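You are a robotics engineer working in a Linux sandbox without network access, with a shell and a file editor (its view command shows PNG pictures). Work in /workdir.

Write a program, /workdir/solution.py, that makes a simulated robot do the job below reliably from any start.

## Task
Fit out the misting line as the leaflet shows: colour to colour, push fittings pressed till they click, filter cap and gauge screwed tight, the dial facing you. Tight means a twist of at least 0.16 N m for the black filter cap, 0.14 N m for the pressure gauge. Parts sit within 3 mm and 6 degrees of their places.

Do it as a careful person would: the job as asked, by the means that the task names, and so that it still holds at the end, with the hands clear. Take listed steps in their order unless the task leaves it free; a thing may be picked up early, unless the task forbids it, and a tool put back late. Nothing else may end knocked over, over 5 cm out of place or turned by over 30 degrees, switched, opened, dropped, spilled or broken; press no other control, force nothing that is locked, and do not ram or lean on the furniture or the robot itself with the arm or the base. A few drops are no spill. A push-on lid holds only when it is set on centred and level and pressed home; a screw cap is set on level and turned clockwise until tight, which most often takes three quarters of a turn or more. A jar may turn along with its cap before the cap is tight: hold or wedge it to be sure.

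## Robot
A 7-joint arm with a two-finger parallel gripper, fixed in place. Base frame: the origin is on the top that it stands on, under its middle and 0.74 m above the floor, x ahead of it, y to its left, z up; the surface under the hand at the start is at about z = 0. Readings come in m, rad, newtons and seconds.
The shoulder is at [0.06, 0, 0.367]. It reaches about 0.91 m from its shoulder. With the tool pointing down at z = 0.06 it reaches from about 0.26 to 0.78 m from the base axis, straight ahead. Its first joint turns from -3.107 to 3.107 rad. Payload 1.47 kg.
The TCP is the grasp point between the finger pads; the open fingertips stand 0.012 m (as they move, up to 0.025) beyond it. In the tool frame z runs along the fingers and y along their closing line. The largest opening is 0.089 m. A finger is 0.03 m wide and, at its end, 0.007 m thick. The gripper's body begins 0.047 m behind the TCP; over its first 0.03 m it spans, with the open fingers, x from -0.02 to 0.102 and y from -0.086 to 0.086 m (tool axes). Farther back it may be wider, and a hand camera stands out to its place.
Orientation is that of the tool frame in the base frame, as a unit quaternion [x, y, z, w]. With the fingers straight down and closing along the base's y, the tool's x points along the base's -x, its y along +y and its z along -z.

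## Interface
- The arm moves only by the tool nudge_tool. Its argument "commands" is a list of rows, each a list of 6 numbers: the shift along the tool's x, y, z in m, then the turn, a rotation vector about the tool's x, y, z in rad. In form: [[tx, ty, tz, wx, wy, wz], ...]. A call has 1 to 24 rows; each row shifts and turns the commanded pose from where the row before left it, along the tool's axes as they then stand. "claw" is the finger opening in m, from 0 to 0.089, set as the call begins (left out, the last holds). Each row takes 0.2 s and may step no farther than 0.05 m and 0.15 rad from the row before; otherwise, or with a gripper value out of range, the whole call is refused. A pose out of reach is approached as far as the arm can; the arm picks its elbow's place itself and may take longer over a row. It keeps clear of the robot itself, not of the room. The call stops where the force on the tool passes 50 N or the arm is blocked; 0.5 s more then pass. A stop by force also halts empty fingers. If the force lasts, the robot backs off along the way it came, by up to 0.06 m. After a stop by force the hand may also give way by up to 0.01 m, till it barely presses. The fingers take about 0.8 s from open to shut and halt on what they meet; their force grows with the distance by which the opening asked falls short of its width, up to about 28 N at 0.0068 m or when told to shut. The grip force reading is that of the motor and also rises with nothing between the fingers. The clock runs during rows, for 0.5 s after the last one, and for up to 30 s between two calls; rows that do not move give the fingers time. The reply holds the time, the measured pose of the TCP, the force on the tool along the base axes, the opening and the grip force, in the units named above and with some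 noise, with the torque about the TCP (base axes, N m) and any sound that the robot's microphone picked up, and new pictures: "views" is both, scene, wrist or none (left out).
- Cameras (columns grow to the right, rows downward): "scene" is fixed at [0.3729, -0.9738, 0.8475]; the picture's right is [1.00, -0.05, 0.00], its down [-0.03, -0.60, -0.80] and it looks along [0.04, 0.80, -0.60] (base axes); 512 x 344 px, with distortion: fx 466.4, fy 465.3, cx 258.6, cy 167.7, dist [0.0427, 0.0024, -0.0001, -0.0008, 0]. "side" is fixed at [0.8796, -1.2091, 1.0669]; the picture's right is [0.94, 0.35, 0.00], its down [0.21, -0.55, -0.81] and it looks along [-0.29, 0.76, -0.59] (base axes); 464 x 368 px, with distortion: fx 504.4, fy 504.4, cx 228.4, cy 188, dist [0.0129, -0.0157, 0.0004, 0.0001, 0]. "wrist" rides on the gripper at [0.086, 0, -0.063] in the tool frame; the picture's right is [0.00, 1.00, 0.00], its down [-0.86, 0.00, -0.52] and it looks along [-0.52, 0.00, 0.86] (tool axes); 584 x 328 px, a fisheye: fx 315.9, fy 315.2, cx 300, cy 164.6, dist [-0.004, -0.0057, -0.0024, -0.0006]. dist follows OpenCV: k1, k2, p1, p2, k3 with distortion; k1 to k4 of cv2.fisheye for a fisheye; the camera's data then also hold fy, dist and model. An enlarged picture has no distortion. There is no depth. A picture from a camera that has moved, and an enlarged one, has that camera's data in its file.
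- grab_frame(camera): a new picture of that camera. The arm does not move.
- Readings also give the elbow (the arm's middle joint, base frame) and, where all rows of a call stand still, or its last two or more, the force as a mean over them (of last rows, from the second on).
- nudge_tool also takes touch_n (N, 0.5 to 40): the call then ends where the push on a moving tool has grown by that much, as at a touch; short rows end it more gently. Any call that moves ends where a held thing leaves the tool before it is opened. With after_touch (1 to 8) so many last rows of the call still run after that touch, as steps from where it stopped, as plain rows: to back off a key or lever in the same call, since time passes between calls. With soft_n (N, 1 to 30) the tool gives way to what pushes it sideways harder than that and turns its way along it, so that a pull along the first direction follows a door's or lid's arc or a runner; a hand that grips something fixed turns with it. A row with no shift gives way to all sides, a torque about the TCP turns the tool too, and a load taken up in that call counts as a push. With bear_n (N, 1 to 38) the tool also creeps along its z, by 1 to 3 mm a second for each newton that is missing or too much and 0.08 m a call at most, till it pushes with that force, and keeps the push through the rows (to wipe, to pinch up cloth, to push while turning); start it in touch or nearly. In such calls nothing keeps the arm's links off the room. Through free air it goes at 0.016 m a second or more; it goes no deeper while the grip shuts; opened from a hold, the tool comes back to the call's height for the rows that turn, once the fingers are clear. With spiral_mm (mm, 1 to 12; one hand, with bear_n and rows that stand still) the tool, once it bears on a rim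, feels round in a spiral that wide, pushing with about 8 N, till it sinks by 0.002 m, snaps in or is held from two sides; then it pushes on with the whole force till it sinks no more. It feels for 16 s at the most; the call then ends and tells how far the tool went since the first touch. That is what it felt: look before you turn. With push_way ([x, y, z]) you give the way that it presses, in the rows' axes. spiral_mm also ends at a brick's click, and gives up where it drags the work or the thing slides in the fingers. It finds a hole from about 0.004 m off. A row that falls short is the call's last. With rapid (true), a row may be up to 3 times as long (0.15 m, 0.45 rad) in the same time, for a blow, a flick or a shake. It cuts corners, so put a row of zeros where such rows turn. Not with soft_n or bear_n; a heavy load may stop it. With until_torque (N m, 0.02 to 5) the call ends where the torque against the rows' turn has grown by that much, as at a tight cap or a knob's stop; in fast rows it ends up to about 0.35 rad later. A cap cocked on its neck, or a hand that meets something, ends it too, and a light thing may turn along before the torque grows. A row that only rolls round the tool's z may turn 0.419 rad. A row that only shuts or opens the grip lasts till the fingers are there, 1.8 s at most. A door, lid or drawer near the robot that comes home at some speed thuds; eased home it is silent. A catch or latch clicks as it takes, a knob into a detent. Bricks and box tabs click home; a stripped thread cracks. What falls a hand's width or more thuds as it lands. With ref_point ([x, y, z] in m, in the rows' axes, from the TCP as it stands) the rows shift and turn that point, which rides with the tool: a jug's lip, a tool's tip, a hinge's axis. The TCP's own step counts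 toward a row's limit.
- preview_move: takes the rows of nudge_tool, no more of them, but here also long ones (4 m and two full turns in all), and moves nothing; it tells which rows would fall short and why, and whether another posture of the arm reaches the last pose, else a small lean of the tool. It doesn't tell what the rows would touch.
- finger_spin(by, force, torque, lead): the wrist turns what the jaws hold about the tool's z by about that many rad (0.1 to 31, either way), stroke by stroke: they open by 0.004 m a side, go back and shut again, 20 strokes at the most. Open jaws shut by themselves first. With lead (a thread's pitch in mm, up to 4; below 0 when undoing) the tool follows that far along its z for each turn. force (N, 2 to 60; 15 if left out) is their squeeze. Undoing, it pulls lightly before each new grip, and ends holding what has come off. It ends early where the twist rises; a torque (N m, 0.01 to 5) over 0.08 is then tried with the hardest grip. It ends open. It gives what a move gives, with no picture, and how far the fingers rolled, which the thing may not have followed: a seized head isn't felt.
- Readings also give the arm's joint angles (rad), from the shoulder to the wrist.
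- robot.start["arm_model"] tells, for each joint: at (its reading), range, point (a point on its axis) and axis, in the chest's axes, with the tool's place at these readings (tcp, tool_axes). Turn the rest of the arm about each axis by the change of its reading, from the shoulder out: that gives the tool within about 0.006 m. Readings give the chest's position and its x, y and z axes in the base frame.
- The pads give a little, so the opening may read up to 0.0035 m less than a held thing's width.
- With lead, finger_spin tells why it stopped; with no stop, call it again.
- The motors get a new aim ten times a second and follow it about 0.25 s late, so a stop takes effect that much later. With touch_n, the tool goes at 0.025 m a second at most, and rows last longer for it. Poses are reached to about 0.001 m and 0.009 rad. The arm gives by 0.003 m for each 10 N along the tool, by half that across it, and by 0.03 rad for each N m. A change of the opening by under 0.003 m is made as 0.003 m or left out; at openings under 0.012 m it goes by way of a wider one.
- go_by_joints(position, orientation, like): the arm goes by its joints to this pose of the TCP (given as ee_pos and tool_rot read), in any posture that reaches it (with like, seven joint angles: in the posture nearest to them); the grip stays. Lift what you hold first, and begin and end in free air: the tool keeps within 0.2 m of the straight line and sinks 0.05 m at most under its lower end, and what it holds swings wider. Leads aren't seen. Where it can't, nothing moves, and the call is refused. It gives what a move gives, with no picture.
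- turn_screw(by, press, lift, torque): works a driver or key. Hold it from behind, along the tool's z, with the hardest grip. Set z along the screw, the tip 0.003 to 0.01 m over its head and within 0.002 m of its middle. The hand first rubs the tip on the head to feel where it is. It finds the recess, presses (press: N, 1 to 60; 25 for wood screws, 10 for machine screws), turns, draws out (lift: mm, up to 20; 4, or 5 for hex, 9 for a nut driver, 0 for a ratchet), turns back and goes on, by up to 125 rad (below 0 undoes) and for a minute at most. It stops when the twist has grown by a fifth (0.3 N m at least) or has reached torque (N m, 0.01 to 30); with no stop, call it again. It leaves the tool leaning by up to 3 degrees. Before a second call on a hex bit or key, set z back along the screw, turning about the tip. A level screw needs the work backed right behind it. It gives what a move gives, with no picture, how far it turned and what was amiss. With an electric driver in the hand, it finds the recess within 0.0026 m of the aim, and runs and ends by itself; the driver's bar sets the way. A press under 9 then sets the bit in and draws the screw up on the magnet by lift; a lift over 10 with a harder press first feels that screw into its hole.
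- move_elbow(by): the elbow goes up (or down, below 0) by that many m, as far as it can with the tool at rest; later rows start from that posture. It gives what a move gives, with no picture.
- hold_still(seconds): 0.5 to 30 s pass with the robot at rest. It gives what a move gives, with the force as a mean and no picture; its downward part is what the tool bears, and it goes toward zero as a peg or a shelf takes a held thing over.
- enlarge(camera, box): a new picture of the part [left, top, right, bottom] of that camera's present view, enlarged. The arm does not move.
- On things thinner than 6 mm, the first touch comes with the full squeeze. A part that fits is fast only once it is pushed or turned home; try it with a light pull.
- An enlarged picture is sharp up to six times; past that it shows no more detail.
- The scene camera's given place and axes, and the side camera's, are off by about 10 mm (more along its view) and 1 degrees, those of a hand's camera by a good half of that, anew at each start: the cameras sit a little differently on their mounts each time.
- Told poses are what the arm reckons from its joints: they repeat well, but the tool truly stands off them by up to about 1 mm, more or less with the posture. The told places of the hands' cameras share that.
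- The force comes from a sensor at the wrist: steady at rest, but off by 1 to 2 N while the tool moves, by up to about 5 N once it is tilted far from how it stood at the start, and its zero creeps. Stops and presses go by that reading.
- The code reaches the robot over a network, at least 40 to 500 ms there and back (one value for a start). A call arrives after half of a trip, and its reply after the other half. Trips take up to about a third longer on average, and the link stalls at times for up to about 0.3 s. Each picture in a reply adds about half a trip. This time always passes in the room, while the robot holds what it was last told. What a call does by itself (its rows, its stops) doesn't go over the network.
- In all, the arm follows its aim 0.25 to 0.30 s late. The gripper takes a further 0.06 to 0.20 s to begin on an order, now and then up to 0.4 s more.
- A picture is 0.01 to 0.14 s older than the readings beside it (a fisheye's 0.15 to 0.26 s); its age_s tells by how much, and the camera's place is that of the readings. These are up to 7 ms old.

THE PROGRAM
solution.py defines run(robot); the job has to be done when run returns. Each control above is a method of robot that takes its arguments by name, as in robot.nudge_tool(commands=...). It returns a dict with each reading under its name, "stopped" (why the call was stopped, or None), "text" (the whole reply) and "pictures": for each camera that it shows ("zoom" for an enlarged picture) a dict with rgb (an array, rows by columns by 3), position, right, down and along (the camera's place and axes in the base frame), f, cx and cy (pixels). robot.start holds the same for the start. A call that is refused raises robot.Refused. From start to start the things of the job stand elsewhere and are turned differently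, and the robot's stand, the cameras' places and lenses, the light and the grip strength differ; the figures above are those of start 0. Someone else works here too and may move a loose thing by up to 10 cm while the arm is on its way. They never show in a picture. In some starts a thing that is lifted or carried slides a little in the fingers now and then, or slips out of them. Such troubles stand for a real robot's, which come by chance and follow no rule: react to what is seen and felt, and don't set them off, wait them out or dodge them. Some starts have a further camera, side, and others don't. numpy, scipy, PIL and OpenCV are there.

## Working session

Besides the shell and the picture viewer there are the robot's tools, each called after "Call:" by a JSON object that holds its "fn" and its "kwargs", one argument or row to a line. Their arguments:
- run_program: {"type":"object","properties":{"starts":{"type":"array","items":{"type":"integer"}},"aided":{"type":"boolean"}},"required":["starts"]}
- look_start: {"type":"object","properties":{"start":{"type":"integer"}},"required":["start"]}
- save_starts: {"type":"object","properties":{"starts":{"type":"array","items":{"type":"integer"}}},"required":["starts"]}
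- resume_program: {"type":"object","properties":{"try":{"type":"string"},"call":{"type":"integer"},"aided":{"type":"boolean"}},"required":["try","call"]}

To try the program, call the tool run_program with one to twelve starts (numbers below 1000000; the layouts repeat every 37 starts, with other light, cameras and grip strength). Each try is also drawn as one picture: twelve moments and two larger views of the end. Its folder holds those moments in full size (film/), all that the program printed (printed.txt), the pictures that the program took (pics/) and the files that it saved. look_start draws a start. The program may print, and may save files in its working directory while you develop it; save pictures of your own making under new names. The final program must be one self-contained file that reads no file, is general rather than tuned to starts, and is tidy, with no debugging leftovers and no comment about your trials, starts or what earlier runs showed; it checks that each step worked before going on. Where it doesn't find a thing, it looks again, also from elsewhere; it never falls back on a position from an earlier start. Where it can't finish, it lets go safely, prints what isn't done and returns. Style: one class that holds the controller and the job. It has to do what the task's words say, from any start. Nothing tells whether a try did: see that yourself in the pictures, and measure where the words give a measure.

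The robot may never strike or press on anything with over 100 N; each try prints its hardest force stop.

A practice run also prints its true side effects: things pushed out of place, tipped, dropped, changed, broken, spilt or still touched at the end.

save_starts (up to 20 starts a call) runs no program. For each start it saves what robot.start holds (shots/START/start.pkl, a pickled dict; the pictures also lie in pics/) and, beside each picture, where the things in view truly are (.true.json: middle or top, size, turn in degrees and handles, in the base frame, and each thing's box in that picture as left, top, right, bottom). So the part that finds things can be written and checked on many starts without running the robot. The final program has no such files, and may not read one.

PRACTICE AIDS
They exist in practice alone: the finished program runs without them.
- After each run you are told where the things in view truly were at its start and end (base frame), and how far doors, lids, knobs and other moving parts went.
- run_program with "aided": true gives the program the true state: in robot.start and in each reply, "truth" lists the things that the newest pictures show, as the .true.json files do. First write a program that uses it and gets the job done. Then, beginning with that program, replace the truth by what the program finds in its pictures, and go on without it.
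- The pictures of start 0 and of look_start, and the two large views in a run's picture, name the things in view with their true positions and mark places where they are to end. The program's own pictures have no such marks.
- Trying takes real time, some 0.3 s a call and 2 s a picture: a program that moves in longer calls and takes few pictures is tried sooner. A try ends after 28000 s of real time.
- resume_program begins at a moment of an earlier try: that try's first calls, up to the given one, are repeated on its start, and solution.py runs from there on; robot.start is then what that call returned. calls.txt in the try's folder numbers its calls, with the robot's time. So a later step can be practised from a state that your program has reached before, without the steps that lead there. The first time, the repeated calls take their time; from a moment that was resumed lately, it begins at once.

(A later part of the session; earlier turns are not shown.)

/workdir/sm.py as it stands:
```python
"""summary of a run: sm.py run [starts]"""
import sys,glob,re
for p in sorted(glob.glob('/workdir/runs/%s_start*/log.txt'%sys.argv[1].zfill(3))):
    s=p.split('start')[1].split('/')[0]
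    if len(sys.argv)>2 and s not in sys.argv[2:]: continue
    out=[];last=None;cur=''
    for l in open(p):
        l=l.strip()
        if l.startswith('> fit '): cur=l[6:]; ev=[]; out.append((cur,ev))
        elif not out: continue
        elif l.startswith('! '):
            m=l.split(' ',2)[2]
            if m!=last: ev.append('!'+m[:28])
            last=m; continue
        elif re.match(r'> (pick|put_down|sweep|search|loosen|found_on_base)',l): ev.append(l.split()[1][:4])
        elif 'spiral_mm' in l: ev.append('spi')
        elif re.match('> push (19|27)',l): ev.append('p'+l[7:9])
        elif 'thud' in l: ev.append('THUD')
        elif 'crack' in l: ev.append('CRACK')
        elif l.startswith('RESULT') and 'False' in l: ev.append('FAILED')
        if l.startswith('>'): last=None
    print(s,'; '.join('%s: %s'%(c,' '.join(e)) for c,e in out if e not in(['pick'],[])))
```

```bash
cd /workdir && python3 sm.py 44 && sed -n 560,960p core.py
```

```text
751 gauge: pick put_ pick loos; knob: pick p19; bung: pick spi p19; blue riser: pick p19; green riser: pick p19; yellow valve: pick THUD !it has slipped out of the fi sear THUD foun sear foun sear foun sear foun sear foun sear foun sear foun sear foun sear foun sear foun sear foun FAILED
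753 aside blue nozzle: pick put_; cap: pick !it is not where it was pick; gauge: pick put_ pick loos; knob: pick spi; bung: pick p19; blue riser: pick p19; blue nozzle: pick p19; yellow nozzle: pick p19; green nozzle: pick p19
756 gauge: pick put_ pick loos; knob: pick !a pose is out of reach pick; bung: pick p19; blue riser: pick p19; blue nozzle: pick p19; yellow nozzle: pick put_ pick spi p19; green nozzle: pick spi p19
757 gauge: pick loos; bung: pick p19; blue nozzle: pick spi p19; yellow nozzle: pick spi p19; green nozzle: pick spi p19
758 aside yellow nozzle: !there is no room for the fin swee !it had to be slid out into t sear; gauge: pick put_ pick loos; bung: pick spi p19; yellow valve: pick p19; green valve: pick p19; blue nozzle: pick put_ pick spi p19; yellow nozzle: pick !it can't be made out from he !it is not where it was sear pick put_ pick p19; green nozzle: pick put_ pick p19
759 gauge: pick put_ pick loos; knob: pick p19; bung: pick p19; blue nozzle: pick p19; yellow nozzle: pick spi p19; green nozzle: pick p19
763 gauge: pick put_ pick loos; bung: pick p19; blue valve: pick p19; blue nozzle: pick p19; yellow nozzle: pick p19; green nozzle: pick p19
771 aside yellow nozzle: pick put_; gauge: pick loos; knob: pick THUD !the hand is caught !it has slipped out of the fi sear pick put_ pick; bung: pick p19; blue riser: pick p19; blue nozzle: pick p19; yellow nozzle: pick p19; green nozzle: pick p19
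772 gauge: pick loos; bung: pick p19; blue nozzle: pick p19; yellow nozzle: pick p19; green nozzle: pick p19
774 gauge: pick loos; bung: pick put_ pick p19; green valve: pick put_ pick; blue nozzle: pick spi p19 p27; yellow nozzle: pick put_ pick p19; green nozzle: pick spi p19
775 gauge: pick loos; bung: pick !it can't be made out from he pick p19; blue riser: pick p19; blue valve: pick spi; blue nozzle: pick spi p19; yellow nozzle: pick p19; green nozzle: pick p19
776 gauge: pick !it is not where it was pick !it is not where it was pick put_ pick loos; bung: pick p19; blue riser: pick p19; yellow valve: pick p19; blue nozzle: pick p19; yellow nozzle: pick p19; green nozzle: pick p19


def misses(view, points, matches):
    """How far model points lie off their matched edges, in metres at the thing."""
    pixels, normals, _ = matches
    return ((project(view, points) - pixels) * normals).sum(1) / pixels_per_metre(view, points.mean(0))


def robust_solve(residuals, weights, spread, offset, scale):
    """Parameters that minimise robust residuals under a Gaussian prior centred on -offset."""
    x, free = np.zeros(len(spread)), np.flatnonzero(spread)
    base = residuals(x)
    jacobian = np.stack([(residuals(1e-6 * np.eye(len(x))[k]) - base) / 1e-6 for k in free], 1)
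    prior = 1 / np.asarray(spread)[free] ** 2
    for _ in range(6):
        w = weights / (1 + ((base + jacobian @ x[free]) / scale) ** 2) ** 2 / (0.5 * MM) ** 2
        x[free] = -np.linalg.solve(jacobian.T @ (jacobian * w[:, None]) + np.diag(prior),
                                   jacobian.T @ (w * base) + prior * offset[free])
    return x


def refine(shape, frame, sights, spread, axes=None, reaches=(2.2, 1.6, 1.2, 0.9, 0.6, 0.4, 0.3)):
    """Fit a shape's pose to the edges in sights, which are pairs of a view and what screens it.

    spread is the expected error of the first guess: three shifts and three turns in the pose axes.
    Returns the pose and the share of the outline that the pictures support.
    """
    axes = shift(frame[:3, 3]) if axes is None else axes
    to_axes, total, support = inverse(axes), np.zeros(6), 0.0
    for reach in np.array(reaches) * MM:
        solids, terms = placed(shape, frame), []
        for view, screens in sights:
            points, tangents = outline(solids, view.frame[:3, 3], screens)
            keep = framed(view, project(view, points))
            if keep.sum() >= 8:
                terms.append((view, points[keep], match_edges(view, points[keep], tangents[keep], reach)))
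        if not terms:
            return frame, 0.0

        def residuals(x):
            motion = axes @ screw(x) @ to_axes
            return np.concatenate([misses(view, carry(motion, points), found) for view, points, found in terms])

        weights = np.concatenate([found[2] for _, _, found in terms])
        step = robust_solve(residuals, weights, np.array(spread, float), total, reach)
        frame, total = axes @ screw(step) @ to_axes @ frame, total + step
        support = np.mean(np.minimum(2 * weights, 1) * (abs(residuals(step)) < max(0.35 * MM, reach / 2)))
    return frame, support


def edge_maps(view, sigma):
    """For each of eight directions, how clearly each pixel lies on an edge that faces that way, from 0 to 1."""
    sigma = 2 ** (round(2 * np.log2(max(sigma, 1))) / 2)
    if ("edges", sigma) not in view.cache:
        dx, dy = (cv2.Sobel(blurred(view, sigma), -1, 1 - k, k, scale=0.3 * sigma) for k in (0, 1))
        even, odd = (dx * dx - dy * dy).sum(2), (2 * dx * dy).sum(2)
        maps = [np.maximum(even * np.cos(a) + odd * np.sin(a), 0) for a in np.arange(8) * np.pi / 4]
        view.cache["edges", sigma] = np.array(maps, np.float32) / (np.hypot(even, odd) + 25 ** 2)
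    return view.cache["edges", sigma]


def probes_of(solids, view, screens):
    """What a picture should show of solids: pixels, map numbers and signed weights, for paints and for edges.

    share is the part of their outline that the screens leave in sight.
    """
    eye = view.frame[:3, 3]
    points, paints, areas = surface(solids, eye, screens, 260)
    rim, tangents = outline(solids, eye)
    seen = np.flatnonzero(in_sight(rim, eye, screens))
    if min(len(points), len(seen)) < 8:
        return None
    weights, share = areas / np.sqrt(np.bincount(paints, areas)[paints]), len(seen) / len(rim)
    rim, tangents = rim[seen[::1 + len(seen) // 120]], tangents[seen[::1 + len(seen) // 120]]
    across = 1.6 * MM * unit(np.cross(tangents, rim - eye))
    halo = np.vstack([rim + across, rim - across])
    depth = np.linspace(-1, 1, 41)[:, None] * 2 * max(np.linalg.norm(s.half) for s in solids)
    halo = halo[distance(solids, halo[:, None] + unit(halo - eye)[:, None] * depth, 2 * MM).min(1) > 0.8 * MM]
    inner, outer = project(view, points), project(view, halo)
    beside = paints[np.linalg.norm(outer[:, None] - inner, axis=2).argmin(1)] if len(halo) else paints[:0]
    pixels, normals = edge_normals(view, rim, tangents)
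    return SimpleNamespace(
        share=share,
        paints=(np.vstack([inner, outer]), np.r_[paints, beside],
                np.r_[weights / weights.sum(), np.full(len(halo), -0.6 / max(len(halo), 1))]),
        edges=(pixels, np.round(bearing(normals.T) * 8 / np.pi).astype(int) % 8, np.full(len(rim), 1 / len(rim))))


def probe_scores(view, maps, probes, slides=np.zeros((1, 2))):
    """How well the maps agree with the probes when these are slid by each of slides."""
    pixels, numbers, weights = probes
    at = np.round(pixels + slides[:, None]).astype(int)
    seen = framed(view, at, 0)
    at = at * seen[..., None]
    return (maps[numbers, at[..., 1], at[..., 0]] * seen) @ weights


def slide_search(shape, frame, view, screens, radius):
    """Slide a guessed pose across the picture, by up to radius, to where paints and edges agree best."""
    probes = probes_of(placed(shape, frame), view, screens)
    if probes is None:
        return -1.0, np.zeros(2)
    scale, best, coarse = pixels_per_metre(view, frame[:3, 3]), np.zeros(2), max(radius / 14, MM)
    for span, pitch in ((radius, coarse), (coarse, 0.3 * MM)):
        steps = np.arange(-(span // pitch), span // pitch + 1) * pitch * scale
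        slides = best + np.stack(np.meshgrid(steps, steps), -1).reshape(-1, 2)
        scores = (0.4 * probe_scores(view, paint_maps(view), probes.paints, slides)
                  + 0.6 * probe_scores(view, edge_maps(view, max(pitch, 0.8 * MM) / 2 * scale), probes.edges, slides))
        best = slides[np.argmax(scores - 1e-5 * np.linalg.norm(slides - best, axis=1))]
    return scores.max() * probes.share ** 0.2, best


def best_fit(shape, guesses, view, screens, radius, spread, axes=None, amend=lambda frame: frame):
    """The best of guessed poses once slid across the picture, amended and refined, with its merit from 0 to 1.

    Without axes the shape rests on something and slides level; with them it slides across the line of sight.
    Poses that amend turns into None are left out, and those that hide much of the shape rank lower.
    """
    middle, tries = shape[-1].bounds.mean(0), []
    for guess in guesses:
        score, slide = slide_search(shape, guess, view, screens, radius)
        point = carry(guess, middle)
        if axes is None:
            move = on_level(view, project(view, point) + slide, point[2]) - point
        else:
            move = view.frame[:3, :2] @ (slide / view.focal) * ((point - view.frame[:3, 3]) @ view.frame[:3, 2])
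        tries.append((score, shift(move) @ guess))
    amended = ((score, amend(guess)) for score, guess in sorted(tries, key=lambda entry: -entry[0]) if score > 0.1)
    tries = list(itertools.islice((entry for entry in amended if entry[1] is not None), 5))
    best = SimpleNamespace(merit=0.0, rank=0.0, support=0.0, frame=guesses[0])
    for guess in [guess for score, guess in tries if score > tries[0][0] - 0.15]:
        pivot = pose(np.eye(3) if axes is None else axes[:3, :3], carry(guess, middle))
        frame, support = refine(shape, guess, [(view, screens)], spread, pivot)
        probes = probes_of(placed(shape, frame), view, screens)
        if probes:
            merit = np.sqrt(support * (0.2 + 0.8 * max(0, probe_scores(view, paint_maps(view), probes.paints)[0])))
            if merit * probes.share ** 0.2 > best.rank:
                best = SimpleNamespace(merit=merit, rank=merit * probes.share ** 0.2, support=support, frame=frame)
    return best


def dial_marks(view, frame):
    """The share of fine dark marks on the side of the gauge that is turned to the camera; its back has none."""
    side, grid = np.sign(carry(inverse(frame), view.frame[:3, 3])[0]), spaced(-14, 14, 0.3)
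    points = np.stack(np.meshgrid(9 * side, grid, grid), -1)[:, 0]
    face = sample(blurred(view, 1), project(view, carry(frame, points * MM + middle_of("gauge")))).sum(2)
    dark = face < 0.65 * cv2.morphologyEx(face, cv2.MORPH_CLOSE, np.ones((11, 11))) - 10
    return dark[np.hypot(points[..., 1], points[..., 2]) < 16].mean()


def covered(view, solids):
    """The mask of the pixels that the solids cover."""
    mask = np.zeros(view.rgb.shape[:2], np.uint8)
    for solid in solids:
        points = carry(solid.frame, solid.edges[:, :3])
        points = points[(points - view.frame[:3, 3]) @ view.frame[:3, 2] > 0.01]
        if len(points) > 2:
            cv2.fillConvexPoly(mask, cv2.convexHull(project(view, points).round().astype(np.int32)), 1)
    return cv2.dilate(mask, np.ones((3, 3), np.uint8)) > 0


def spots(view, paint, size, ignored):
    """Pixels at the middle of patches of a paint, about size across, outside the ignored pixels; best first."""
    shown = paint_maps(view)[PAINTS.index(paint)] * ~ignored
    sigma = 0.3 * size * view.focal[0] / view.frame[2, 3]
    blob = cv2.GaussianBlur(shown, (0, 0), sigma) - cv2.GaussianBlur(shown, (0, 0), 2.5 * sigma)
    window = np.ones((int(3 * sigma) | 1,) * 2, np.uint8)
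    rows, columns = np.nonzero((blob == cv2.dilate(blob, window)) & (blob > 0.1))
    pixels = np.c_[columns, rows][np.argsort(-blob[rows, columns])]
    return pixels[np.linalg.norm(on_level(view, pixels, 0)[:, :2], axis=1) < 1]


def agreement(views, frames, points, paints, weights):
    """For each of frames, how well weighted points in that frame show their paints in the views."""
    world = carry_each(frames, points)
    shown, seen = 0, 0
    for view in views:
        at = project(view, world).round().astype(int)
        inside = framed(view, at, 0)
        at = at * inside[..., None]
        inside &= ~view.hidden[at[..., 1], at[..., 0]]
        shown, seen = shown + paint_maps(view)[paints, at[..., 1], at[..., 0]] * inside, seen + inside
    return (shown / np.maximum(seen, 1)) @ weights


def find_line(views):
    """The line's rough pose, from a blue and a green spot with the rest of the line about them, or None."""
    frames = []
    for view in views:
        blue, green = (on_level(view, spots(view, c, 0.02, view.hidden)[:12], PORT_TOP * MM) for c in ("blue", "green"))
        frames += [level_pose(*b[:2], bearing(g - b) + swing) for b in blue for g in green
                   if abs(np.linalg.norm(g - b) - 2 * PORT_PITCH * MM) < 0.012 for swing in (-0.03, 0, 0.03)]
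    if not frames:
        return None
    marks = [(x + dx, dy, z, paint) for x, z, paint in (
        (0, PORT_TOP, "blue"), (PORT_PITCH, PORT_TOP, "yellow"), (2 * PORT_PITCH, PORT_TOP, "green"),
        (BUNG_X, PORT_TOP, "grey"), (GAUGE_X, PORT_TOP, "brass"), (TAP_X, 58, "brass"), (BOWL_X + 15, 70, "grey"),
        (-32, 45, "grey"), (82, 45, "grey")) for dx, dy in ((8, 0), (-8, 0), (0, 8), (0, -8))]
    points, paints = np.array([m[:3] for m in marks]) * MM, np.array([PAINTS.index(m[3]) for m in marks])
    scores = np.max([agreement([view], np.array(frames), points, paints, np.full(len(marks), 1 / len(marks)))
                     for view in views], axis=0)
    return frames[scores.argmax()] if scores.max() > 0.45 else None


def find_leaflet(views, line):
    """The pose of the leaflet behind the line, from its white margin."""
    across, up = spaced(-0.2, 0.2, 0.02), spaced(0.01, 0.14, 0.02)
    points = np.vstack([[(x, 0, inset) for x in across] + [(s * (0.21 - inset), 0, z) for z in up for s in (1, -1)]
                        for inset in (0.006, -0.006)])
    weights = np.repeat([1, -1], len(points) // 2) / len(points) * 2
    points, best = carry(SHEET, points), line @ shift(0, 0.25, 0)
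    for pitch, count in ((0.008, 22), (0.002, 5)):
        steps = np.arange(-count, count + 1) * pitch
        frames = np.array([best @ level_pose(x, y, 5 * angle) for x in steps for y in steps
                           for angle in steps[count - 4:count + 5]])
        scores = agreement(views, frames, points, PAINTS.index("white"), weights)
        best = frames[scores.argmax()]
    return best


def camera_correction(sightings, line):
    """The camera's true pose in its told frame, and the line's pose, from pixels of known points of the line."""
    def residuals(x):
        errors = []
        for view, point, pixel in sightings:
            view.frame, point = view.told @ screw(x[:6]), carry(line @ screw(x[6:]), point)
            errors.append((project(view, point) - pixel) / pixels_per_metre(view, point))
        return np.concatenate(errors)

    x, spread = np.zeros(12), np.array([6 * MM] * 3 + [0.02] * 3 + [0.02, 0.02, 0, 0, 0, 0.1])
    for scale in (8 * MM, 2 * MM, 0.6 * MM):
        x = x + robust_solve(lambda step: residuals(x + step), np.ones(2 * len(sightings)), spread, x, scale)
    return screw(x[:6]), line @ screw(x[6:])



# ---------------------------------------------------------------- the robot

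FULL_OPENING = 0.089
JOINT_POINTS = np.array([[60, 0, 367], [60, 0, 367], [60, 0, 660], [112.5, 0, 660], [35, 0, 1002.5], [35, 0, 1002.5],
                         [-41, 0, 1099.5], [-41, 0, 1249.3]]) * MM
JOINT_RANGES = np.array([[-3.05, 3.05], [-2.02, 2.05], [-3.05, 3.05], [-0.05, 3.15], [-3.05, 3.05], [-1.65, 3.1],
                         [-3.05, 3.05]])
# Balls round the links of the upright arm: the joint that carries it, middle and radius in mm.
ARM_BALLS = np.array([
    (1, 60, 0, 367, 68), (1, 60, 80, 367, 60), (1, 60, 70, 450, 62), (1, 60, 0, 510, 56), (2, 70, 0, 590, 56),
    (2, 112, 0, 660, 60), (3, 112, -70, 660, 55), (3, 55, -60, 710, 55), (3, 35, -5, 780, 52), (4, 35, 0, 840, 48),
    (4, 35, -25, 895, 48), (4, 35, -45, 950, 46), (4, 35, -60, 1002, 46), (5, 35, 25, 1002, 52), (5, -41, 0, 970, 46),
    (5, -5, 0, 1005, 48), (5, -41, 0, 1040, 44), (6, -41, 0, 1085, 44)])
HAND_BALLS = np.array([(0, 0, -110, 52), (0, 0, -55, 52), (0, 0, 0, 35), (92, 0, -76, 24)])
FOOT = [lathe([(0, 0, "any"), (0, 111, "any"), (70, 111, "any"), (70, 0, "any")], step=20),
        block((-125, -125, 68), (142, 215, 100))]
COLUMN = [lathe([(100, 0, "any"), (100, 66, "any"), (430, 66, "any"), (430, 0, "any")], shift(0.06, 0, 0), 20)]
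STAND = FOOT + COLUMN
POST = [block((-125, 145, 100), (-65, 205, 1000), step=100)]
MOUNT = pose(np.c_[[0, 1, 0], [-0.8556, 0, -0.5177], [-0.5177, 0, 0.8556]], (0.0855, 0, -0.063))


def knuckle_swing(opening):
    return np.arcsin((35.465 - (88.9 - opening / MM) / 2) / 55)


def finger_tip(opening):
    """How far the fingertips stand beyond the TCP."""
    return (55 * np.cos(knuckle_swing(opening)) - 30) * MM


@lru_cache(None)
def hand_shape(opening_mm):
    """The hand in the tool frame; the finger ends come first."""
    half, tip = opening_mm / 2, finger_tip(opening_mm * MM) / MM
    swing = knuckle_swing(opening_mm * MM)
    shape = [block((-15.5, s * half, tip - 21), (15.5, s * (half + 7), tip), step=4) for s in (1, -1)]
    for s in (1, -1):
        knuckle = shift(0, s * 0.035, -0.091) @ turn(-s * swing * EAST)
        shape += [block((-15.5, s * half, tip - 40), (15.5, s * (half + 14), tip - 21), step=6),
                  block((-16, s * half, tip - 55), (16, s * (half + 22), tip - 39), step=7),
                  block((-16, s * (half + 5), tip - 69), (16, s * (half + 33), tip - 52), step=8),
                  block((-7, s * -6, 0), (7, s * 24, 48), frame=knuckle)]
    return shape + [
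        block((-24, -53, -80), (24, 53, -47)), block((-32, -53, -115), (32, 53, -80), step=14),
        block((-39, -50, -150), (39, 50, -115), step=14), block((-61, -22, -130), (-36, 22, -73), step=14),
        block((-14, -14, -30), (14, 14, 0), frame=MOUNT), block((-7, 0, -28), (7, 85, -12), frame=MOUNT)]


@lru_cache(None)
def hand_points(opening_mm):
    """Points on the hand, and the margin that each keeps for the coarseness of the model."""
    ends, rest = hull_points(hand_shape(opening_mm)[:2]), hull_points(hand_shape(opening_mm)[2:])
    return np.vstack([ends, rest]), np.r_[np.zeros(len(ends)), 4 * MM * ramp(rest[:, 2], 0, -0.06)]


def hand_gaps(frames, opening, obstacles, reach=0.015):
    """How far the hand, at each of frames, keeps off the obstacles."""
    points, margins = hand_points(round(opening / MM))
    return (distance(obstacles, carry_each(frames, points), reach + 4 * MM) - margins).min(1)


def link_frames(joints):
    """For rows of joint angles: the turn and the joint point of every link, then those of the tool."""
    rot, point = np.tile(np.eye(3), (len(joints), 1, 1)), np.tile(JOINT_POINTS[0], (len(joints), 1))
    rots, points = [], []
    for j, angle in enumerate(joints.T[..., None]):
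        a, b = ((0, 1), (2, 0))[j % 2]
        cos, sin, first, second, rot = np.cos(angle), np.sin(angle), rot[..., a], rot[..., b], rot.copy()
        rot[..., a], rot[..., b] = cos * first + sin * second, cos * second - sin * first
        rots.append(rot)
        points.append(point)
        point = point + rot @ (JOINT_POINTS[j + 1] - JOINT_POINTS[j])
    return np.stack(rots + [rot * [-1, -1, 1]], 1), np.stack(points + [point], 1)


def tool_frames(joints):
    rots, points = link_frames(np.atleast_2d(joints))
    frames = np.tile(np.eye(4), (len(rots), 1, 1))
    frames[:, :3, :3], frames[:, :3, 3] = rots[:, -1], points[:, -1]
    return frames


def jacobians(rots, points):
    axes = np.stack([rots[:, j, :, 2 - j % 2] for j in range(7)], 1)
    return np.concatenate([np.cross(axes, points[:, -1:] - points[:, :-1]), axes], 2).transpose(0, 2, 1)


def arm_balls(rots, points):
    link = ARM_BALLS[:, 0]
    return points[:, link] + np.einsum("nbij,bj->nbi", rots[:, link], ARM_BALLS[:, 1:4] * MM - JOINT_POINTS[link])


def solve_joints(frames, joints, rounds=30, relax=1.0):
    """Joint angles that bring the tool to frames, starting from joints, and what each misses by."""
    joints, scale = np.array(joints, float), np.repeat([1, 0.3], 3)
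    for left in range(rounds, -1, -1):
        rots, points = link_frames(joints)
        spin = Rotation.from_matrix(frames[:, :3, :3] @ rots[:, -1].transpose(0, 2, 1)).as_rotvec()
        error = np.c_[frames[:, :3, 3] - points[:, -1], spin] * scale
        if not left:
            return joints, np.linalg.norm(error, axis=1)
        jacobian = jacobians(rots, points) * scale[:, None]
        drift = np.clip(joints, *(JOINT_RANGES.T + [[0.4], [-0.4]])) - joints
        drift[:, 2] -= 0.1 * joints[:, 2]
        drift *= 0.5 * relax * (left > 6)
        push = np.linalg.solve(jacobian @ jacobian.transpose(0, 2, 1) + 1e-4 * np.eye(6),
                               error[..., None] - jacobian @ drift[..., None])
        step = drift + (jacobian.transpose(0, 2, 1) @ push)[..., 0]
        joints += step / np.maximum(1, 2 * abs(step).max(1, keepdims=True))
        if relax:
            joints[:, ::2] = wrap(joints[:, ::2])
        joints[:, 1::2] = np.clip(joints[:, 1::2], *JOINT_RANGES[1::2].T)


def moved_joints(joints, frames):
    """Joint angles at frames that lie near the tool's pose at joints, without a change of posture."""
    return solve_joints(frames, np.broadcast_to(joints, (len(frames), 7)), 12, 0)


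def arm_gaps(joints, obstacles):
    """How far the arm's links keep off the obstacles, the bench, the robot's stand and the robot itself."""
    rots, points = link_frames(joints)
    balls, radii = arm_balls(rots, points), ARM_BALLS[:, 4] * MM
    hand = HAND_BALLS[:, :3] * MM @ rots[:, -1].transpose(0, 2, 1) + points[:, -1:]
    room = np.minimum(distance(obstacles + STAND, balls[:, 8:], 0.12), balls[:, 8:, 2]) - radii[8:]
    post = distance(POST, balls, 0.12) - radii - 0.015
    wrist = np.linalg.norm(balls[:, 11:, None] - balls[:, None, :5], axis=3) - radii[11:, None] - radii[:5]
    folded = np.linalg.norm(hand[:, :, None] - balls[:, None, :12], axis=3) - HAND_BALLS[:, 3:] * MM - radii[:12]
    return np.min([gaps.reshape(len(joints), -1).min(1) for gaps in (room, post, wrist, folded)], axis=0)


def joint_margins(joints):
    """How far the joints are from their limits; the elbow may come a little nearer than the others."""
    return np.minimum(joints - JOINT_RANGES[:, 0], JOINT_RANGES[:, 1] - joints) + [0, 0, 0, 0.04, 0, 0, 0]


def strain(joints, obstacles):
    """The cost of postures: near joint limits, stretched out, twisted or close to something."""
    margins, gaps = joint_margins(joints), arm_gaps(joints, obstacles)
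    cost = (ramp(margins, 0.5, 0.1).sum(1) + 1.5 * ramp(gaps, 0.05, 0.01) + ramp(joints[:, 3], 0.8, 0.3)
            + ramp(joints[:, 1], -0.7, -1.3) + 0.15 * abs(joints[:, 2]) + 0.1 * abs(joints[:, 4]))
    return np.where((margins.min(1) > 0.12) & (gaps > 0.01) & (joints[:, 3] > 0.3), cost, np.inf)


def best_postures(frames, obstacles, now, hover, shunned):
    """The best joint angles for each of frames and their cost, infinite if none allow the tool to rise by hover.

    Postures near the present one cost less, and those near a shunned one more.
    """
    seeds = np.array([(-0.7 * swing, 0.2, swing, 1.9, roll, 1, 0)
                      for swing in (-0.8, 0, 0.8) for roll in (-1.5, 0, 1.5, 3)]
                     + [(1.85 * side, -0.5, -1.55 * side, 2.8, 2.2 * side, -0.6, 0) for side in (1, -1)])
    wrists = carry_each(frames, -0.25 * UP[None])[:, 0]
    seeds = seeds + np.arctan2(wrists[:, 1], wrists[:, 0] - JOINT_POINTS[0, 0])[:, None, None] * np.eye(7)[0]
    seeds = np.concatenate([seeds, np.broadcast_to(now, (len(frames), 1, 7))], 1)
    targets = np.repeat(frames, seeds.shape[1], 0)
    joints, miss = solve_joints(targets, seeds.reshape(-1, 7))
    cost = np.where(miss < 1e-3, strain(joints, obstacles) + 0.1 * abs(joints - now).sum(1), np.inf)
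    cost += sum(ramp(abs(joints - angles).max(1), 1, 0.3) for angles in shunned)
    usable = np.flatnonzero(np.isfinite(cost))
    if hover and len(usable):
        above, miss = solve_joints(shift(0, 0, hover) @ targets[usable], joints[usable], 6, 0)
        cost[usable[(miss > 1e-3) | np.isinf(strain(above, obstacles))]] = np.inf
    best = cost.reshape(len(frames), -1).argmin(1) + np.arange(len(frames)) * seeds.shape[1]
```

```bash
cd /workdir && sed -n 960,1370p core.py
```

```text
    best = cost.reshape(len(frames), -1).argmin(1) + np.arange(len(frames)) * seeds.shape[1]
    return joints[best], cost[best]


# ---------------------------------------------------------------- grasps

PITCHES = np.radians(np.arange(-165, 181, 15))
BENCH = [block((-2000, -2000, -100), (2000, 2000, 0), step=2000)]


def pinches(name):
    """Ways to pinch a part: closing direction, middle and half length of the line of touch, width, cost."""
    ways = []
    for low, high, radius, cost in PARTS[name].bands:
        touch = 8 * EAST if low == high else (high - low) / 2 * UP
        ways.append((NORTH, (low + high) / 2 * UP * MM, touch * MM, 2 * radius * MM, cost))
    if name == "gauge":
        ways += [(np.array([0, np.cos(a), np.sin(a)]), middle_of(name), 8 * MM * EAST, 44 * MM, 0.5)
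                 for a in (-0.8, -0.4, 0.4, 0.8)]
    if length_of(name) < 0.072:
        ways.append((UP, length_of(name) / 2 * UP, 4 * MM * EAST, length_of(name), 0.8))
    return ways


@lru_cache(None)
def grasps_of(name):
    """Tool poses in the part's frame at which the pads hold it and the hand touches it nowhere else."""
    found = []
    for way, (closing, middle, touch, width, cost) in enumerate(pinches(name)):
        tip, line = finger_tip(width), middle + np.linspace(-1, 1, 17)[:, None] * touch
        points, margins = hand_points(round(width / MM))
        for index, pitch in enumerate(PITCHES):
            base = pose(pos=middle) @ turn(pitch * closing) @ pose(np.c_[-EAST, closing, np.cross(closing, EAST)])
            for side, depth in itertools.product((0, -4, 4, -8, 8, -11, 11), (3, 4.5, 6, 8, 10, 13)):
                frame = base @ shift(side * MM, 0, depth * MM - tip)
                local = carry(inverse(frame), line)
                inside = np.minimum(15 * MM - abs(local[:, 0]), tip - local[:, 2])
                held = np.mean(inside > 1.5 * MM) * 2 * np.linalg.norm(touch)
                if held > 5 * MM and inside.max() > 3.5 * MM and (
                        distance(SHAPES[name], carry(frame, points), 5 * MM) - margins).min() > -0.7 * MM:
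                    price = cost + ramp(held, 0.013, 0.004) + 0.6 * ramp(inside.mean(), 0.008, 0.001) + 0.01 * abs(side)
                    found += [SimpleNamespace(frame=frame, width=width, opening=min(width + slack, FULL_OPENING),
                                              cost=price + extra, family=way * len(PITCHES) + index)
                              for slack, extra in ((14 * MM, 0), (7 * MM, 0.5), (4 * MM, 1.3))]
    return sorted(found, key=lambda grasp: grasp.cost)


def like(name, frame, other):
    """A part's pose, turned about the part's own axis to match another one if that makes no difference."""
    return frame if name == "gauge" else aimed(frame[:3, 2], other[:3, 0], frame[:3, 3])


def spun(frame):
    """A pose turned every way about its axis, at no cost."""
    return [(frame @ turn(roll * UP), 0) for roll in np.arange(24) * np.pi / 12]


def twins(name, frame):
    """Poses in which a resting part looks the same, each with the cost of gripping it that way."""
    axis = frame[:3, 2]
    if name == "gauge":
        return [(frame @ turn(roll * UP), 0) for roll in (0, np.pi)]
    if abs(axis[2]) > 0.7:
        return spun(frame)
    return [(aimed(axis, UP, frame[:3, 3]) @ turn((roll + lean) * UP), 2 * abs(lean))
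            for roll in (0, np.pi) for lean in (0, -0.25, 0.25, -0.5, 0.5)]


def stances(name, grasps, poses, obstacles, supports, posture_for, hover):
    """What each grasp costs at each of a part's poses, which come with costs of their own.

    The table holds lower bounds from the arm's postures. Its function best(g) also weighs how close
    the hand comes to things, and gives the least cost of grasp g and the index of that pose.
    """
    frames = np.array([frame for frame, _ in poses]) @ np.array([grasp.frame for grasp in grasps])[:, None]
    corners = np.array([[(x, side * (grasp.width / 2 + 7 * MM), finger_tip(grasp.width))
                         for x in (-15.5 * MM, 15.5 * MM) for side in (1, -1)] for grasp in grasps])
    low = np.einsum("gpj,gcj->gpc", frames[:, :, 2, :3], corners).min(2) + frames[:, :, 2, 3]
    usable = (low > 1.3 * MM) & (frames[:, :, 2, 3] - 0.15 * frames[:, :, 2, 2] > 0.06) & (frames[:, :, 2, 2] < 0.15)
    bounds, joints = np.full(usable.shape, np.inf), np.zeros(usable.shape + (7,))
    rows, columns = np.nonzero(usable)
    if len(rows):
        families = np.array([grasp.family for grasp in grasps])
        _, first, group = np.unique(families[rows] * len(poses) + columns, return_index=True, return_inverse=True)
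        samples = frames[rows[first], columns[first]]
        angles, cost = posture_for(samples, obstacles, hover)
        cost += 0.6 * np.arccos(np.clip(-samples[:, 2, 2], -1, 1)) ** 2 + 0.3 * ramp(samples[:, 2, 0], 0, -1)
        bounds[rows, columns], joints[rows, columns] = cost[group], angles[group]
        bounds += [cost for _, cost in poses]

    @lru_cache(None)
    def best(g):
        least = (np.inf, None)
        for p in np.argsort(bounds[g]):
            if bounds[g, p] >= least[0] - 0.1:
                break
            cost = bounds[g, p] + crowding(frames[g, p], grasps[g], obstacles + STAND, supports,
                                           placed(SHAPES[name], poses[p][0]))
            least = (cost, p) if cost < least[0] else least
        return least

    return SimpleNamespace(bounds=bounds, frames=frames, joints=joints, best=best)


def crowding(frame, grasp, obstacles, supports, own):
    """The cost of how close the hand comes to obstacles as it comes down to frame and shuts.

    The supports of the part, and its own solids, may be passed closely.
    """
    frames = np.array([shift(0, 0, height) @ frame for height in (0, 0.008, 0.02, 0.035)])
    if min(hand_gaps(frames[:1], opening, supports, 2 * MM)[0] for opening in (grasp.opening, grasp.width)) < 1.2 * MM:
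        return np.inf
    gap = min(hand_gaps(frames[:1], grasp.width, obstacles)[0], hand_gaps(frames, grasp.opening, obstacles).min())
    if gap < MM or hand_gaps(frames[1:], grasp.opening, own, 2 * MM).min() < 0:
        return np.inf
    return 0.5 * ramp(gap, 0.015, 0.005) + 1.5 * ramp(gap, 0.005, 0.001)


def cheapest(grasps, *tables, patience=150):
    """The grasp that costs least over the tables, as far as patience goes after the first: its cost and index."""
    bounds = np.array([grasp.cost for grasp in grasps]) + sum(table.bounds.min(1) for table in tables)
    least = (np.inf, None)
    for g in np.argsort(bounds):
        patience -= least[1] is not None
        if bounds[g] >= least[0] - 0.1 or patience < 0:
            break
        cost = grasps[g].cost
        for table in tables:
            cost += table.best(g)[0] if cost < least[0] else 0
        least = (cost, g) if cost < least[0] else least
    return least


def sweeps(body, obstacles):
    """Ways to slide the points of body into the open with the shut fingertips: tool poses, strokes and costs."""
    tips, middle, found = hull_points(hand_shape(0)[:2]), (body.min(0) + body.max(0)) / 2 * [1, 1, 0], []
    leans = [0 * UP] + [lean * heading(side) for lean in (0.4, 0.8) for side in spaced(0, 2 * np.pi, 1.1)]
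    heights = (body[:, 2].min() + 2.5 * MM, max(body[:, 2].max() - 0.012, BOARD[0].bounds[1, 2] + 1.5 * MM))
    for angle in spaced(0, 2 * np.pi, 0.4):
        ahead = heading(angle)
        room = distance(obstacles, body + np.linspace(0.005, 0.06, 12)[:, None, None] * ahead, 0.04).min(1)
        for height, lean, quarter in itertools.product(heights, leans, range(4)) if room.min() > -1.5 * MM else ():
            frame = aimed(lean - UP, heading(angle + quarter * np.pi / 2))
            points = carry(frame, tips)
            low = points[points[:, 2] < points[:, 2].min() + 6 * MM]
            foot = np.r_[low[:, :2].mean(0), low[:, 2].min()]
            back = ((body[body[:, 2] > height] - middle) @ ahead).min() - ((low - foot) @ ahead).max() - 3 * MM
            frame = shift(middle + back * ahead + height * UP - foot) @ frame
            moves = [0 * UP, 0.02 * UP, 0.03 * ahead, 0.06 * ahead]
            gap = hand_gaps(np.array([shift(move) @ frame for move in moves]), 0, obstacles).min()
            if gap > MM and np.ptp(low[low[:, 2] < foot[2] + 2 * MM], axis=0).max() > 0.01:
                cost = 6 * ramp(room[-1], 0.04, 0) + ramp(gap, 0.008, 0) + np.linalg.norm(lean) + 100 * height
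                found.append((frame, 0.06 * ahead, cost))
    return [np.array([option[k] for option in found]) for k in range(3)]


# ---------------------------------------------------------------- the job

HOVER = 0.05
RELEASES = (0, 5 * MM, 10 * MM, 17 * MM)  # how high over the bench a part may be let go, to turn it over
WIDE = {"cap": 0.064, "gauge": 0.058}
TIGHT = 0.3
STILL = [0.0] * 6
GIVE = np.array([0.15, 0.15, 0.28])  # of the arm, in mm for each newton
SURVEY = [0.06 * EAST + 0.42 * heading(angle) for angle in (0.7, 0, -0.7)]
# Where the camera looks for loose parts, in the line's frame, and from how high.
LOOKOUTS = [(x, y, height) for height in (0.5, 0.35) for y in (0.05, -0.17) for x in (-0.25, 0.25, 0)]
# For calibration: the first of three ports in view, from how far, at what lean and from which side.
SIGHTINGS = [(3, 0.5, 0, 0), (0, 0.22, 0, 0), (2, 0.26, 0.5, 0), (4, 0.26, 0.6, -np.pi / 2), (0, 0.26, 0.6, np.pi / 2),
             (2, 0.26, 0.6, np.pi), (3, 0.22, 0, np.pi), (3, 0.5, 0, np.pi)]
# How far a thing may be off its guessed pose: three shifts and three turns.
LEVEL = [3 * MM, 3 * MM, 0, 0, 0, 0]
UPRIGHT = [2 * MM, 2 * MM, 0.7 * MM, 0, 0, 0]
RESTING = [3 * MM, 3 * MM, 0.3 * MM, 0.01, 0.01, 0.2]
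LEANING = [3 * MM, 3 * MM, 3 * MM, 0.12, 0.12, 0.2]
STANDING = [2 * MM, 2 * MM, MM, 0.02, 0.02, 0.2]
PINCHED = [2 * MM, 0.5 * MM, 2 * MM, 0.02, 0.08, 0.02]


def slab(height):
    return [block((-2000, -2000, 0), (2000, 2000, height / MM), step=2000)]


def floats(values):
    return [float(value) for value in values]


class Fitter:
    """Drives the robot, keeps what is known of the bench and fits the parts. Mishaps are RuntimeErrors."""

    def __init__(self, robot):
        self.robot = robot
        self.held, self.clicks = None, 0
        self.read(robot.start)
        self.idle = self.wrench
        self.lens = make_view(robot.start["pictures"]["wrist"])
        self.mount = inverse(self.tool) @ self.lens.told
        self.correction, self.balance = np.eye(4), 1
        self.line = self.leaflet = None
        self.fixed, self.board, self.holder = [], [], []
        self.unseen = slab(0.28)
        self.places = {}
        self.fitted = []
        self.lean, self.stroke, self.bound_for = 0.0, 0.0, self.joints
        self.chance = np.random.default_rng(0)
        self.start_afresh()

    def start_afresh(self):
        """Clear what is remembered of the goes at one part."""
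        self.mishaps, self.last_seen, self.doubted, self.wound = 0, None, None, False
        self.tried_grasps, self.shunned, self.overruns = [], [], [0.0, 0.0]

    def things(self, *without):
        """The solids of all that is known to stand on the bench, but for the named parts."""
        return self.fixed + self.board + self.holder + self.solids(set(self.places) - set(without))

    def solids(self, names):
        return [solid for name in sorted(names) for solid in placed(SHAPES[name], self.places[name])]

    def note_line(self, line):
        self.line, self.board = line, placed(BOARD, line)
        self.fixed = placed(PIPE + CLAMPS + SURROUNDS, line) + placed(LEAFLET, self.leaflet)
        self.places.update({name: line @ shift(x * MM, 0, 0) for name, x in PORTS.items()})

    # ------------------------------------------------------------ moving

    def read(self, reply):
        self.tool = pose(Rotation.from_quat(reply["tool_rot"]).as_matrix(), reply["ee_pos"])
        self.joints, self.opening = np.array(reply["joint angles"]), reply["opening"]
        self.wrench = np.r_[reply.get("mean force", reply["wrist_force"]), reply["ft_torque"]]
        self.allowed = reply.get("joints allow a turn about the tool's z of", (2 * np.pi, -2 * np.pi))
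        self.short = any(key.startswith("out of reach") for key in reply)
        self.clicks += any(sound in str(reply.get("heard")) for sound in ("snap", "click"))
        if self.held and self.opening < 2 * MM:
            self.held, self.last_seen = None, self.tool[:3, 3]
            raise RuntimeError("it has slipped out of the fingers")
        return reply["stopped"]

    def nudge(self, rows, **options):
        return self.read(self.robot.nudge_tool(commands=[floats(row) for row in rows], **options))

    def claw(self, opening):
        for _ in range(3):
            if not self.nudge([STILL], claw=float(opening)) and self.opening > opening - 3.5 * MM:
                return

    def glide(self, target, pace=0.03, **options):
        """Move in a straight line, by pace each row; returns why the move was stopped, if it was."""
        step = twist(inverse(self.tool) @ target)
        count = int(max(np.linalg.norm(step[:3]) / pace, np.linalg.norm(step[3:]) / 0.12)) + 1
        rows = [np.r_[step[:3] @ turn(step[3:] * k / count)[:3, :3], step[3:]] / count for k in range(count)] + [STILL]
        for first in range(0, len(rows), 24):
            stopped = self.nudge(rows[first:first + 24], **options)
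            if stopped:
                return stopped

    def approach(self, target, point=np.zeros(3), gain=1.0, **options):
        """Move through free air to bring a point of the tool to where target puts it. Returns what it misses by."""
        miss = carry(target, point) - carry(self.tool, point)
        # A joint overshoots whenever it reverses, so the slightest turns are left out.
        aligned = np.linalg.norm(twist(inverse(self.tool) @ target)[3:]) < 0.012
        if self.glide(shift(gain * miss) @ self.tool if aligned else target, **options):
            raise RuntimeError("the hand met something")
        return np.linalg.norm(carry(target, point) - carry(self.tool, point))

    def settle(self, target, within=0.6 * MM, **options):
        miss = np.linalg.norm(target[:3, 3] - self.tool[:3, 3])
        for _ in range(3):
            miss = self.approach(target, gain=0.5 if miss < 1.5 * MM else 1, **options)
            if miss < within:
                return
        if miss > within + 2 * MM:
            raise RuntimeError("a pose is out of reach")

    def rise(self, height, **options):
        return self.glide(shift(0, 0, height) @ self.tool, **options)

    def gaps(self, joints, obstacles):
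        """How far the arm, the hand and its load keep off things in each of these postures."""
        points = hand_points(round(min(self.opening, FULL_OPENING) / MM))[0][::3]
        if self.held:
            points = np.vstack([points, carry(self.held.frame, hull_points(SHAPES[self.held.name])[::9])])
        hand = distance(obstacles + STAND + POST + BENCH, carry_each(tool_frames(joints), points), 0.03)
        return np.minimum(hand.min(1), arm_gaps(joints, obstacles) + 0.01)

    def postures(self, frames, obstacles, hover=0.0):
        return best_postures(frames, obstacles, self.joints, hover, self.shunned)

    def overhead(self, frame, joints):
        """The lowest pose straight above frame from which the arm can swing clear of loose things, and its joints."""
        frames = np.array([shift(0, 0, height) @ frame for height in np.arange(0, 0.27, 0.02)])
        angles, miss = moved_joints(joints, frames)
        things = self.things() + self.unseen
        reached = np.logical_and.accumulate(np.r_[True, ((miss < 1e-3) & np.isfinite(strain(angles, things)))[1:]])
        clear = self.gaps(angles[reached], things + slab(0.125)) >= np.minimum(self.gaps(angles[reached], []), 0.022)
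        index = clear.argmax() if clear.any() else reached.sum() - 1
        return frames[index], angles[index]

    def route(self, first, last, detour):
        """Postures between which the joints can run evenly with nothing in the way. Detours grow bit by bit."""
        for height in (0.125, 0.07, 0.0):
            things = self.things() + self.unseen + slab(height)
            need = min(0.02, self.gaps(np.array([first, last]), things).min() - 0.003)
            for attempt in range(detour, 150 if need > 0.008 or not height else 0):
                vias = first + np.linspace(0, 1, 2 + min(attempt, 1 + attempt % 2))[1:-1, None] * (last - first)
                if attempt % 4 == 3:
                    vias = np.array([first, last])
                    vias[:, [1, 3]] += self.chance.uniform(0, min(attempt / 40, 1)) * ([0, 1.5] - vias[:, [1, 3]])
                elif attempt:
                    vias += self.chance.normal(0, min(attempt / 100, 0.7), vias.shape)
                    raised = shift(0, 0, self.chance.uniform(0, min(attempt / 100, 0.25))) @ tool_frames(vias)
                    vias = np.clip(solve_joints(raised, vias, 4, 0)[0], *(JOINT_RANGES.T + [[0.15], [-0.15]]))
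                path = np.vstack([first, vias, last])
                if all(self.gaps(np.vstack([np.linspace(a, b, 2 + int(abs(b - a).max() / pitch))
                                            for a, b in zip(path, path[1:])]), things).min() > need
                       for pitch in (0.4, 0.05)):
                    return path
        raise RuntimeError("no free way for the arm")

    def travel(self, frame, joints):
        """Rise, swing over to above frame and come down to it."""
        self.bound_for = joints
        above, _ = self.overhead(self.tool, self.joints)
        if above[2, 3] > self.tool[2, 3] + MM and self.glide(above):
            raise RuntimeError("the hand is caught")
        last = self.overhead(frame, joints)[1]
        for detour in (0, 20, 30, 40):
            path = self.route(self.joints, last, detour)
            try:
                for a, b in zip(path, path[1:]):
                    for angles in np.linspace(a, b, 2 + int(abs(b - a).max() / 0.8))[1:]:
                        self.swing(angles)
            except self.robot.Refused:
                continue
            return self.settle(frame, 2 * MM)
        raise RuntimeError("the arm refuses the way")

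    def swing(self, joints, splits=3):
        """Go to a posture by the joints, in shorter steps if the robot refuses."""
        frame = tool_frames(joints)[0]
        quaternion = Rotation.from_matrix(frame[:3, :3]).as_quat()
        try:
            reply = self.robot.go_by_joints(position=floats(frame[:3, 3]), orientation=floats(quaternion),
                                            like=floats(joints))
        except self.robot.Refused:
            if not splits:
                raise
            self.swing((self.joints + joints) / 2, splits - 1)
            return self.swing(joints, splits - 1)
        if self.read(reply):
            raise RuntimeError("the arm was stopped on its way")

    # ------------------------------------------------------------ looking

    def view_of(self, picture):
        view = make_view(picture, self.correction, self.balance)
        view.tool = view.told @ inverse(self.mount)
        view.hand = placed(hand_shape(round(min(self.opening, FULL_OPENING) / MM))[:-2], view.tool)
        return view

    def wide(self):
        view = self.view_of(self.robot.grab_frame(camera="wrist")["pictures"]["wrist"])
        load = placed(SHAPES[self.held.name], view.tool @ self.held.frame) if self.held else []
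        view.hidden = covered(view, view.hand + load)
        return view

    def lens_at(self, tool):
        return SimpleNamespace(**{**vars(self.lens), "frame": tool @ self.mount @ self.correction})

    def screens(self, view, *without):
        """The solids that may hide the named things in a view."""
        return self.things(*without) + view.hand + STAND

    def shown(self, name, view):
        """The share of a part that a view should show."""
        points = carry(self.places[name], hull_points(SHAPES[name])[::25])
        clear = in_sight(points, view.frame[:3, 3], self.screens(view, name))
        return np.mean(clear & framed(view, project(view, points), 10))

    def zoom(self, point, half):
        """An enlarged view of what lies within half of a point, or None if the camera doesn't see the point."""
        lens = self.lens_at(self.tool)
        pixel, size = project(lens, point), np.array(lens.rgb.shape[1::-1])
        if not framed(lens, pixel):
            return None
        side = int(np.clip(2 * half * pixels_per_metre(lens, point), 80, size[1]))
        corner = np.clip(pixel - side / 2, 0, size - side).astype(int)
        box = [int(edge) for edge in (*corner, *(corner + side))]
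        return self.view_of(self.robot.enlarge(camera="wrist", box=box)["pictures"]["zoom"])

    def look_at(self, point, reach, lean=0.0, sides=None, without=()):
        """Bring the camera to reach from a point, leaning from the vertical towards the best of sides."""
        sides = spaced(0, 2 * np.pi, 0.4) if sides is None else sides
        cameras = [aimed(-np.cos(lean) * UP - np.sin(lean) * heading(side), heading(side - np.pi / 2), point)
                   for side in sides]
        frames = np.array([camera @ shift(0, 0, -reach) @ inverse(self.mount) for camera in cameras])
        things = self.things() + self.unseen
        joints, cost = self.postures(frames, things)
        cost += 0.04 * abs(joints - self.joints).sum(1)
        cost += [2 * ~in_sight(point[None] + 0.01 * UP, eye, self.things(*without) + STAND)[0]
                 for eye in (frames @ self.mount)[:, :3, 3]]
        cost[self.gaps(joints, things) < 0.025] = np.inf
        for k in np.argsort(cost)[:min(3, np.isfinite(cost).sum())]:
            with suppress(RuntimeError):
                self.travel(frames[k], joints[k])
                return True
        return False

    def survey(self):
        """Find the line and the leaflet from high up."""
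        views = []
```

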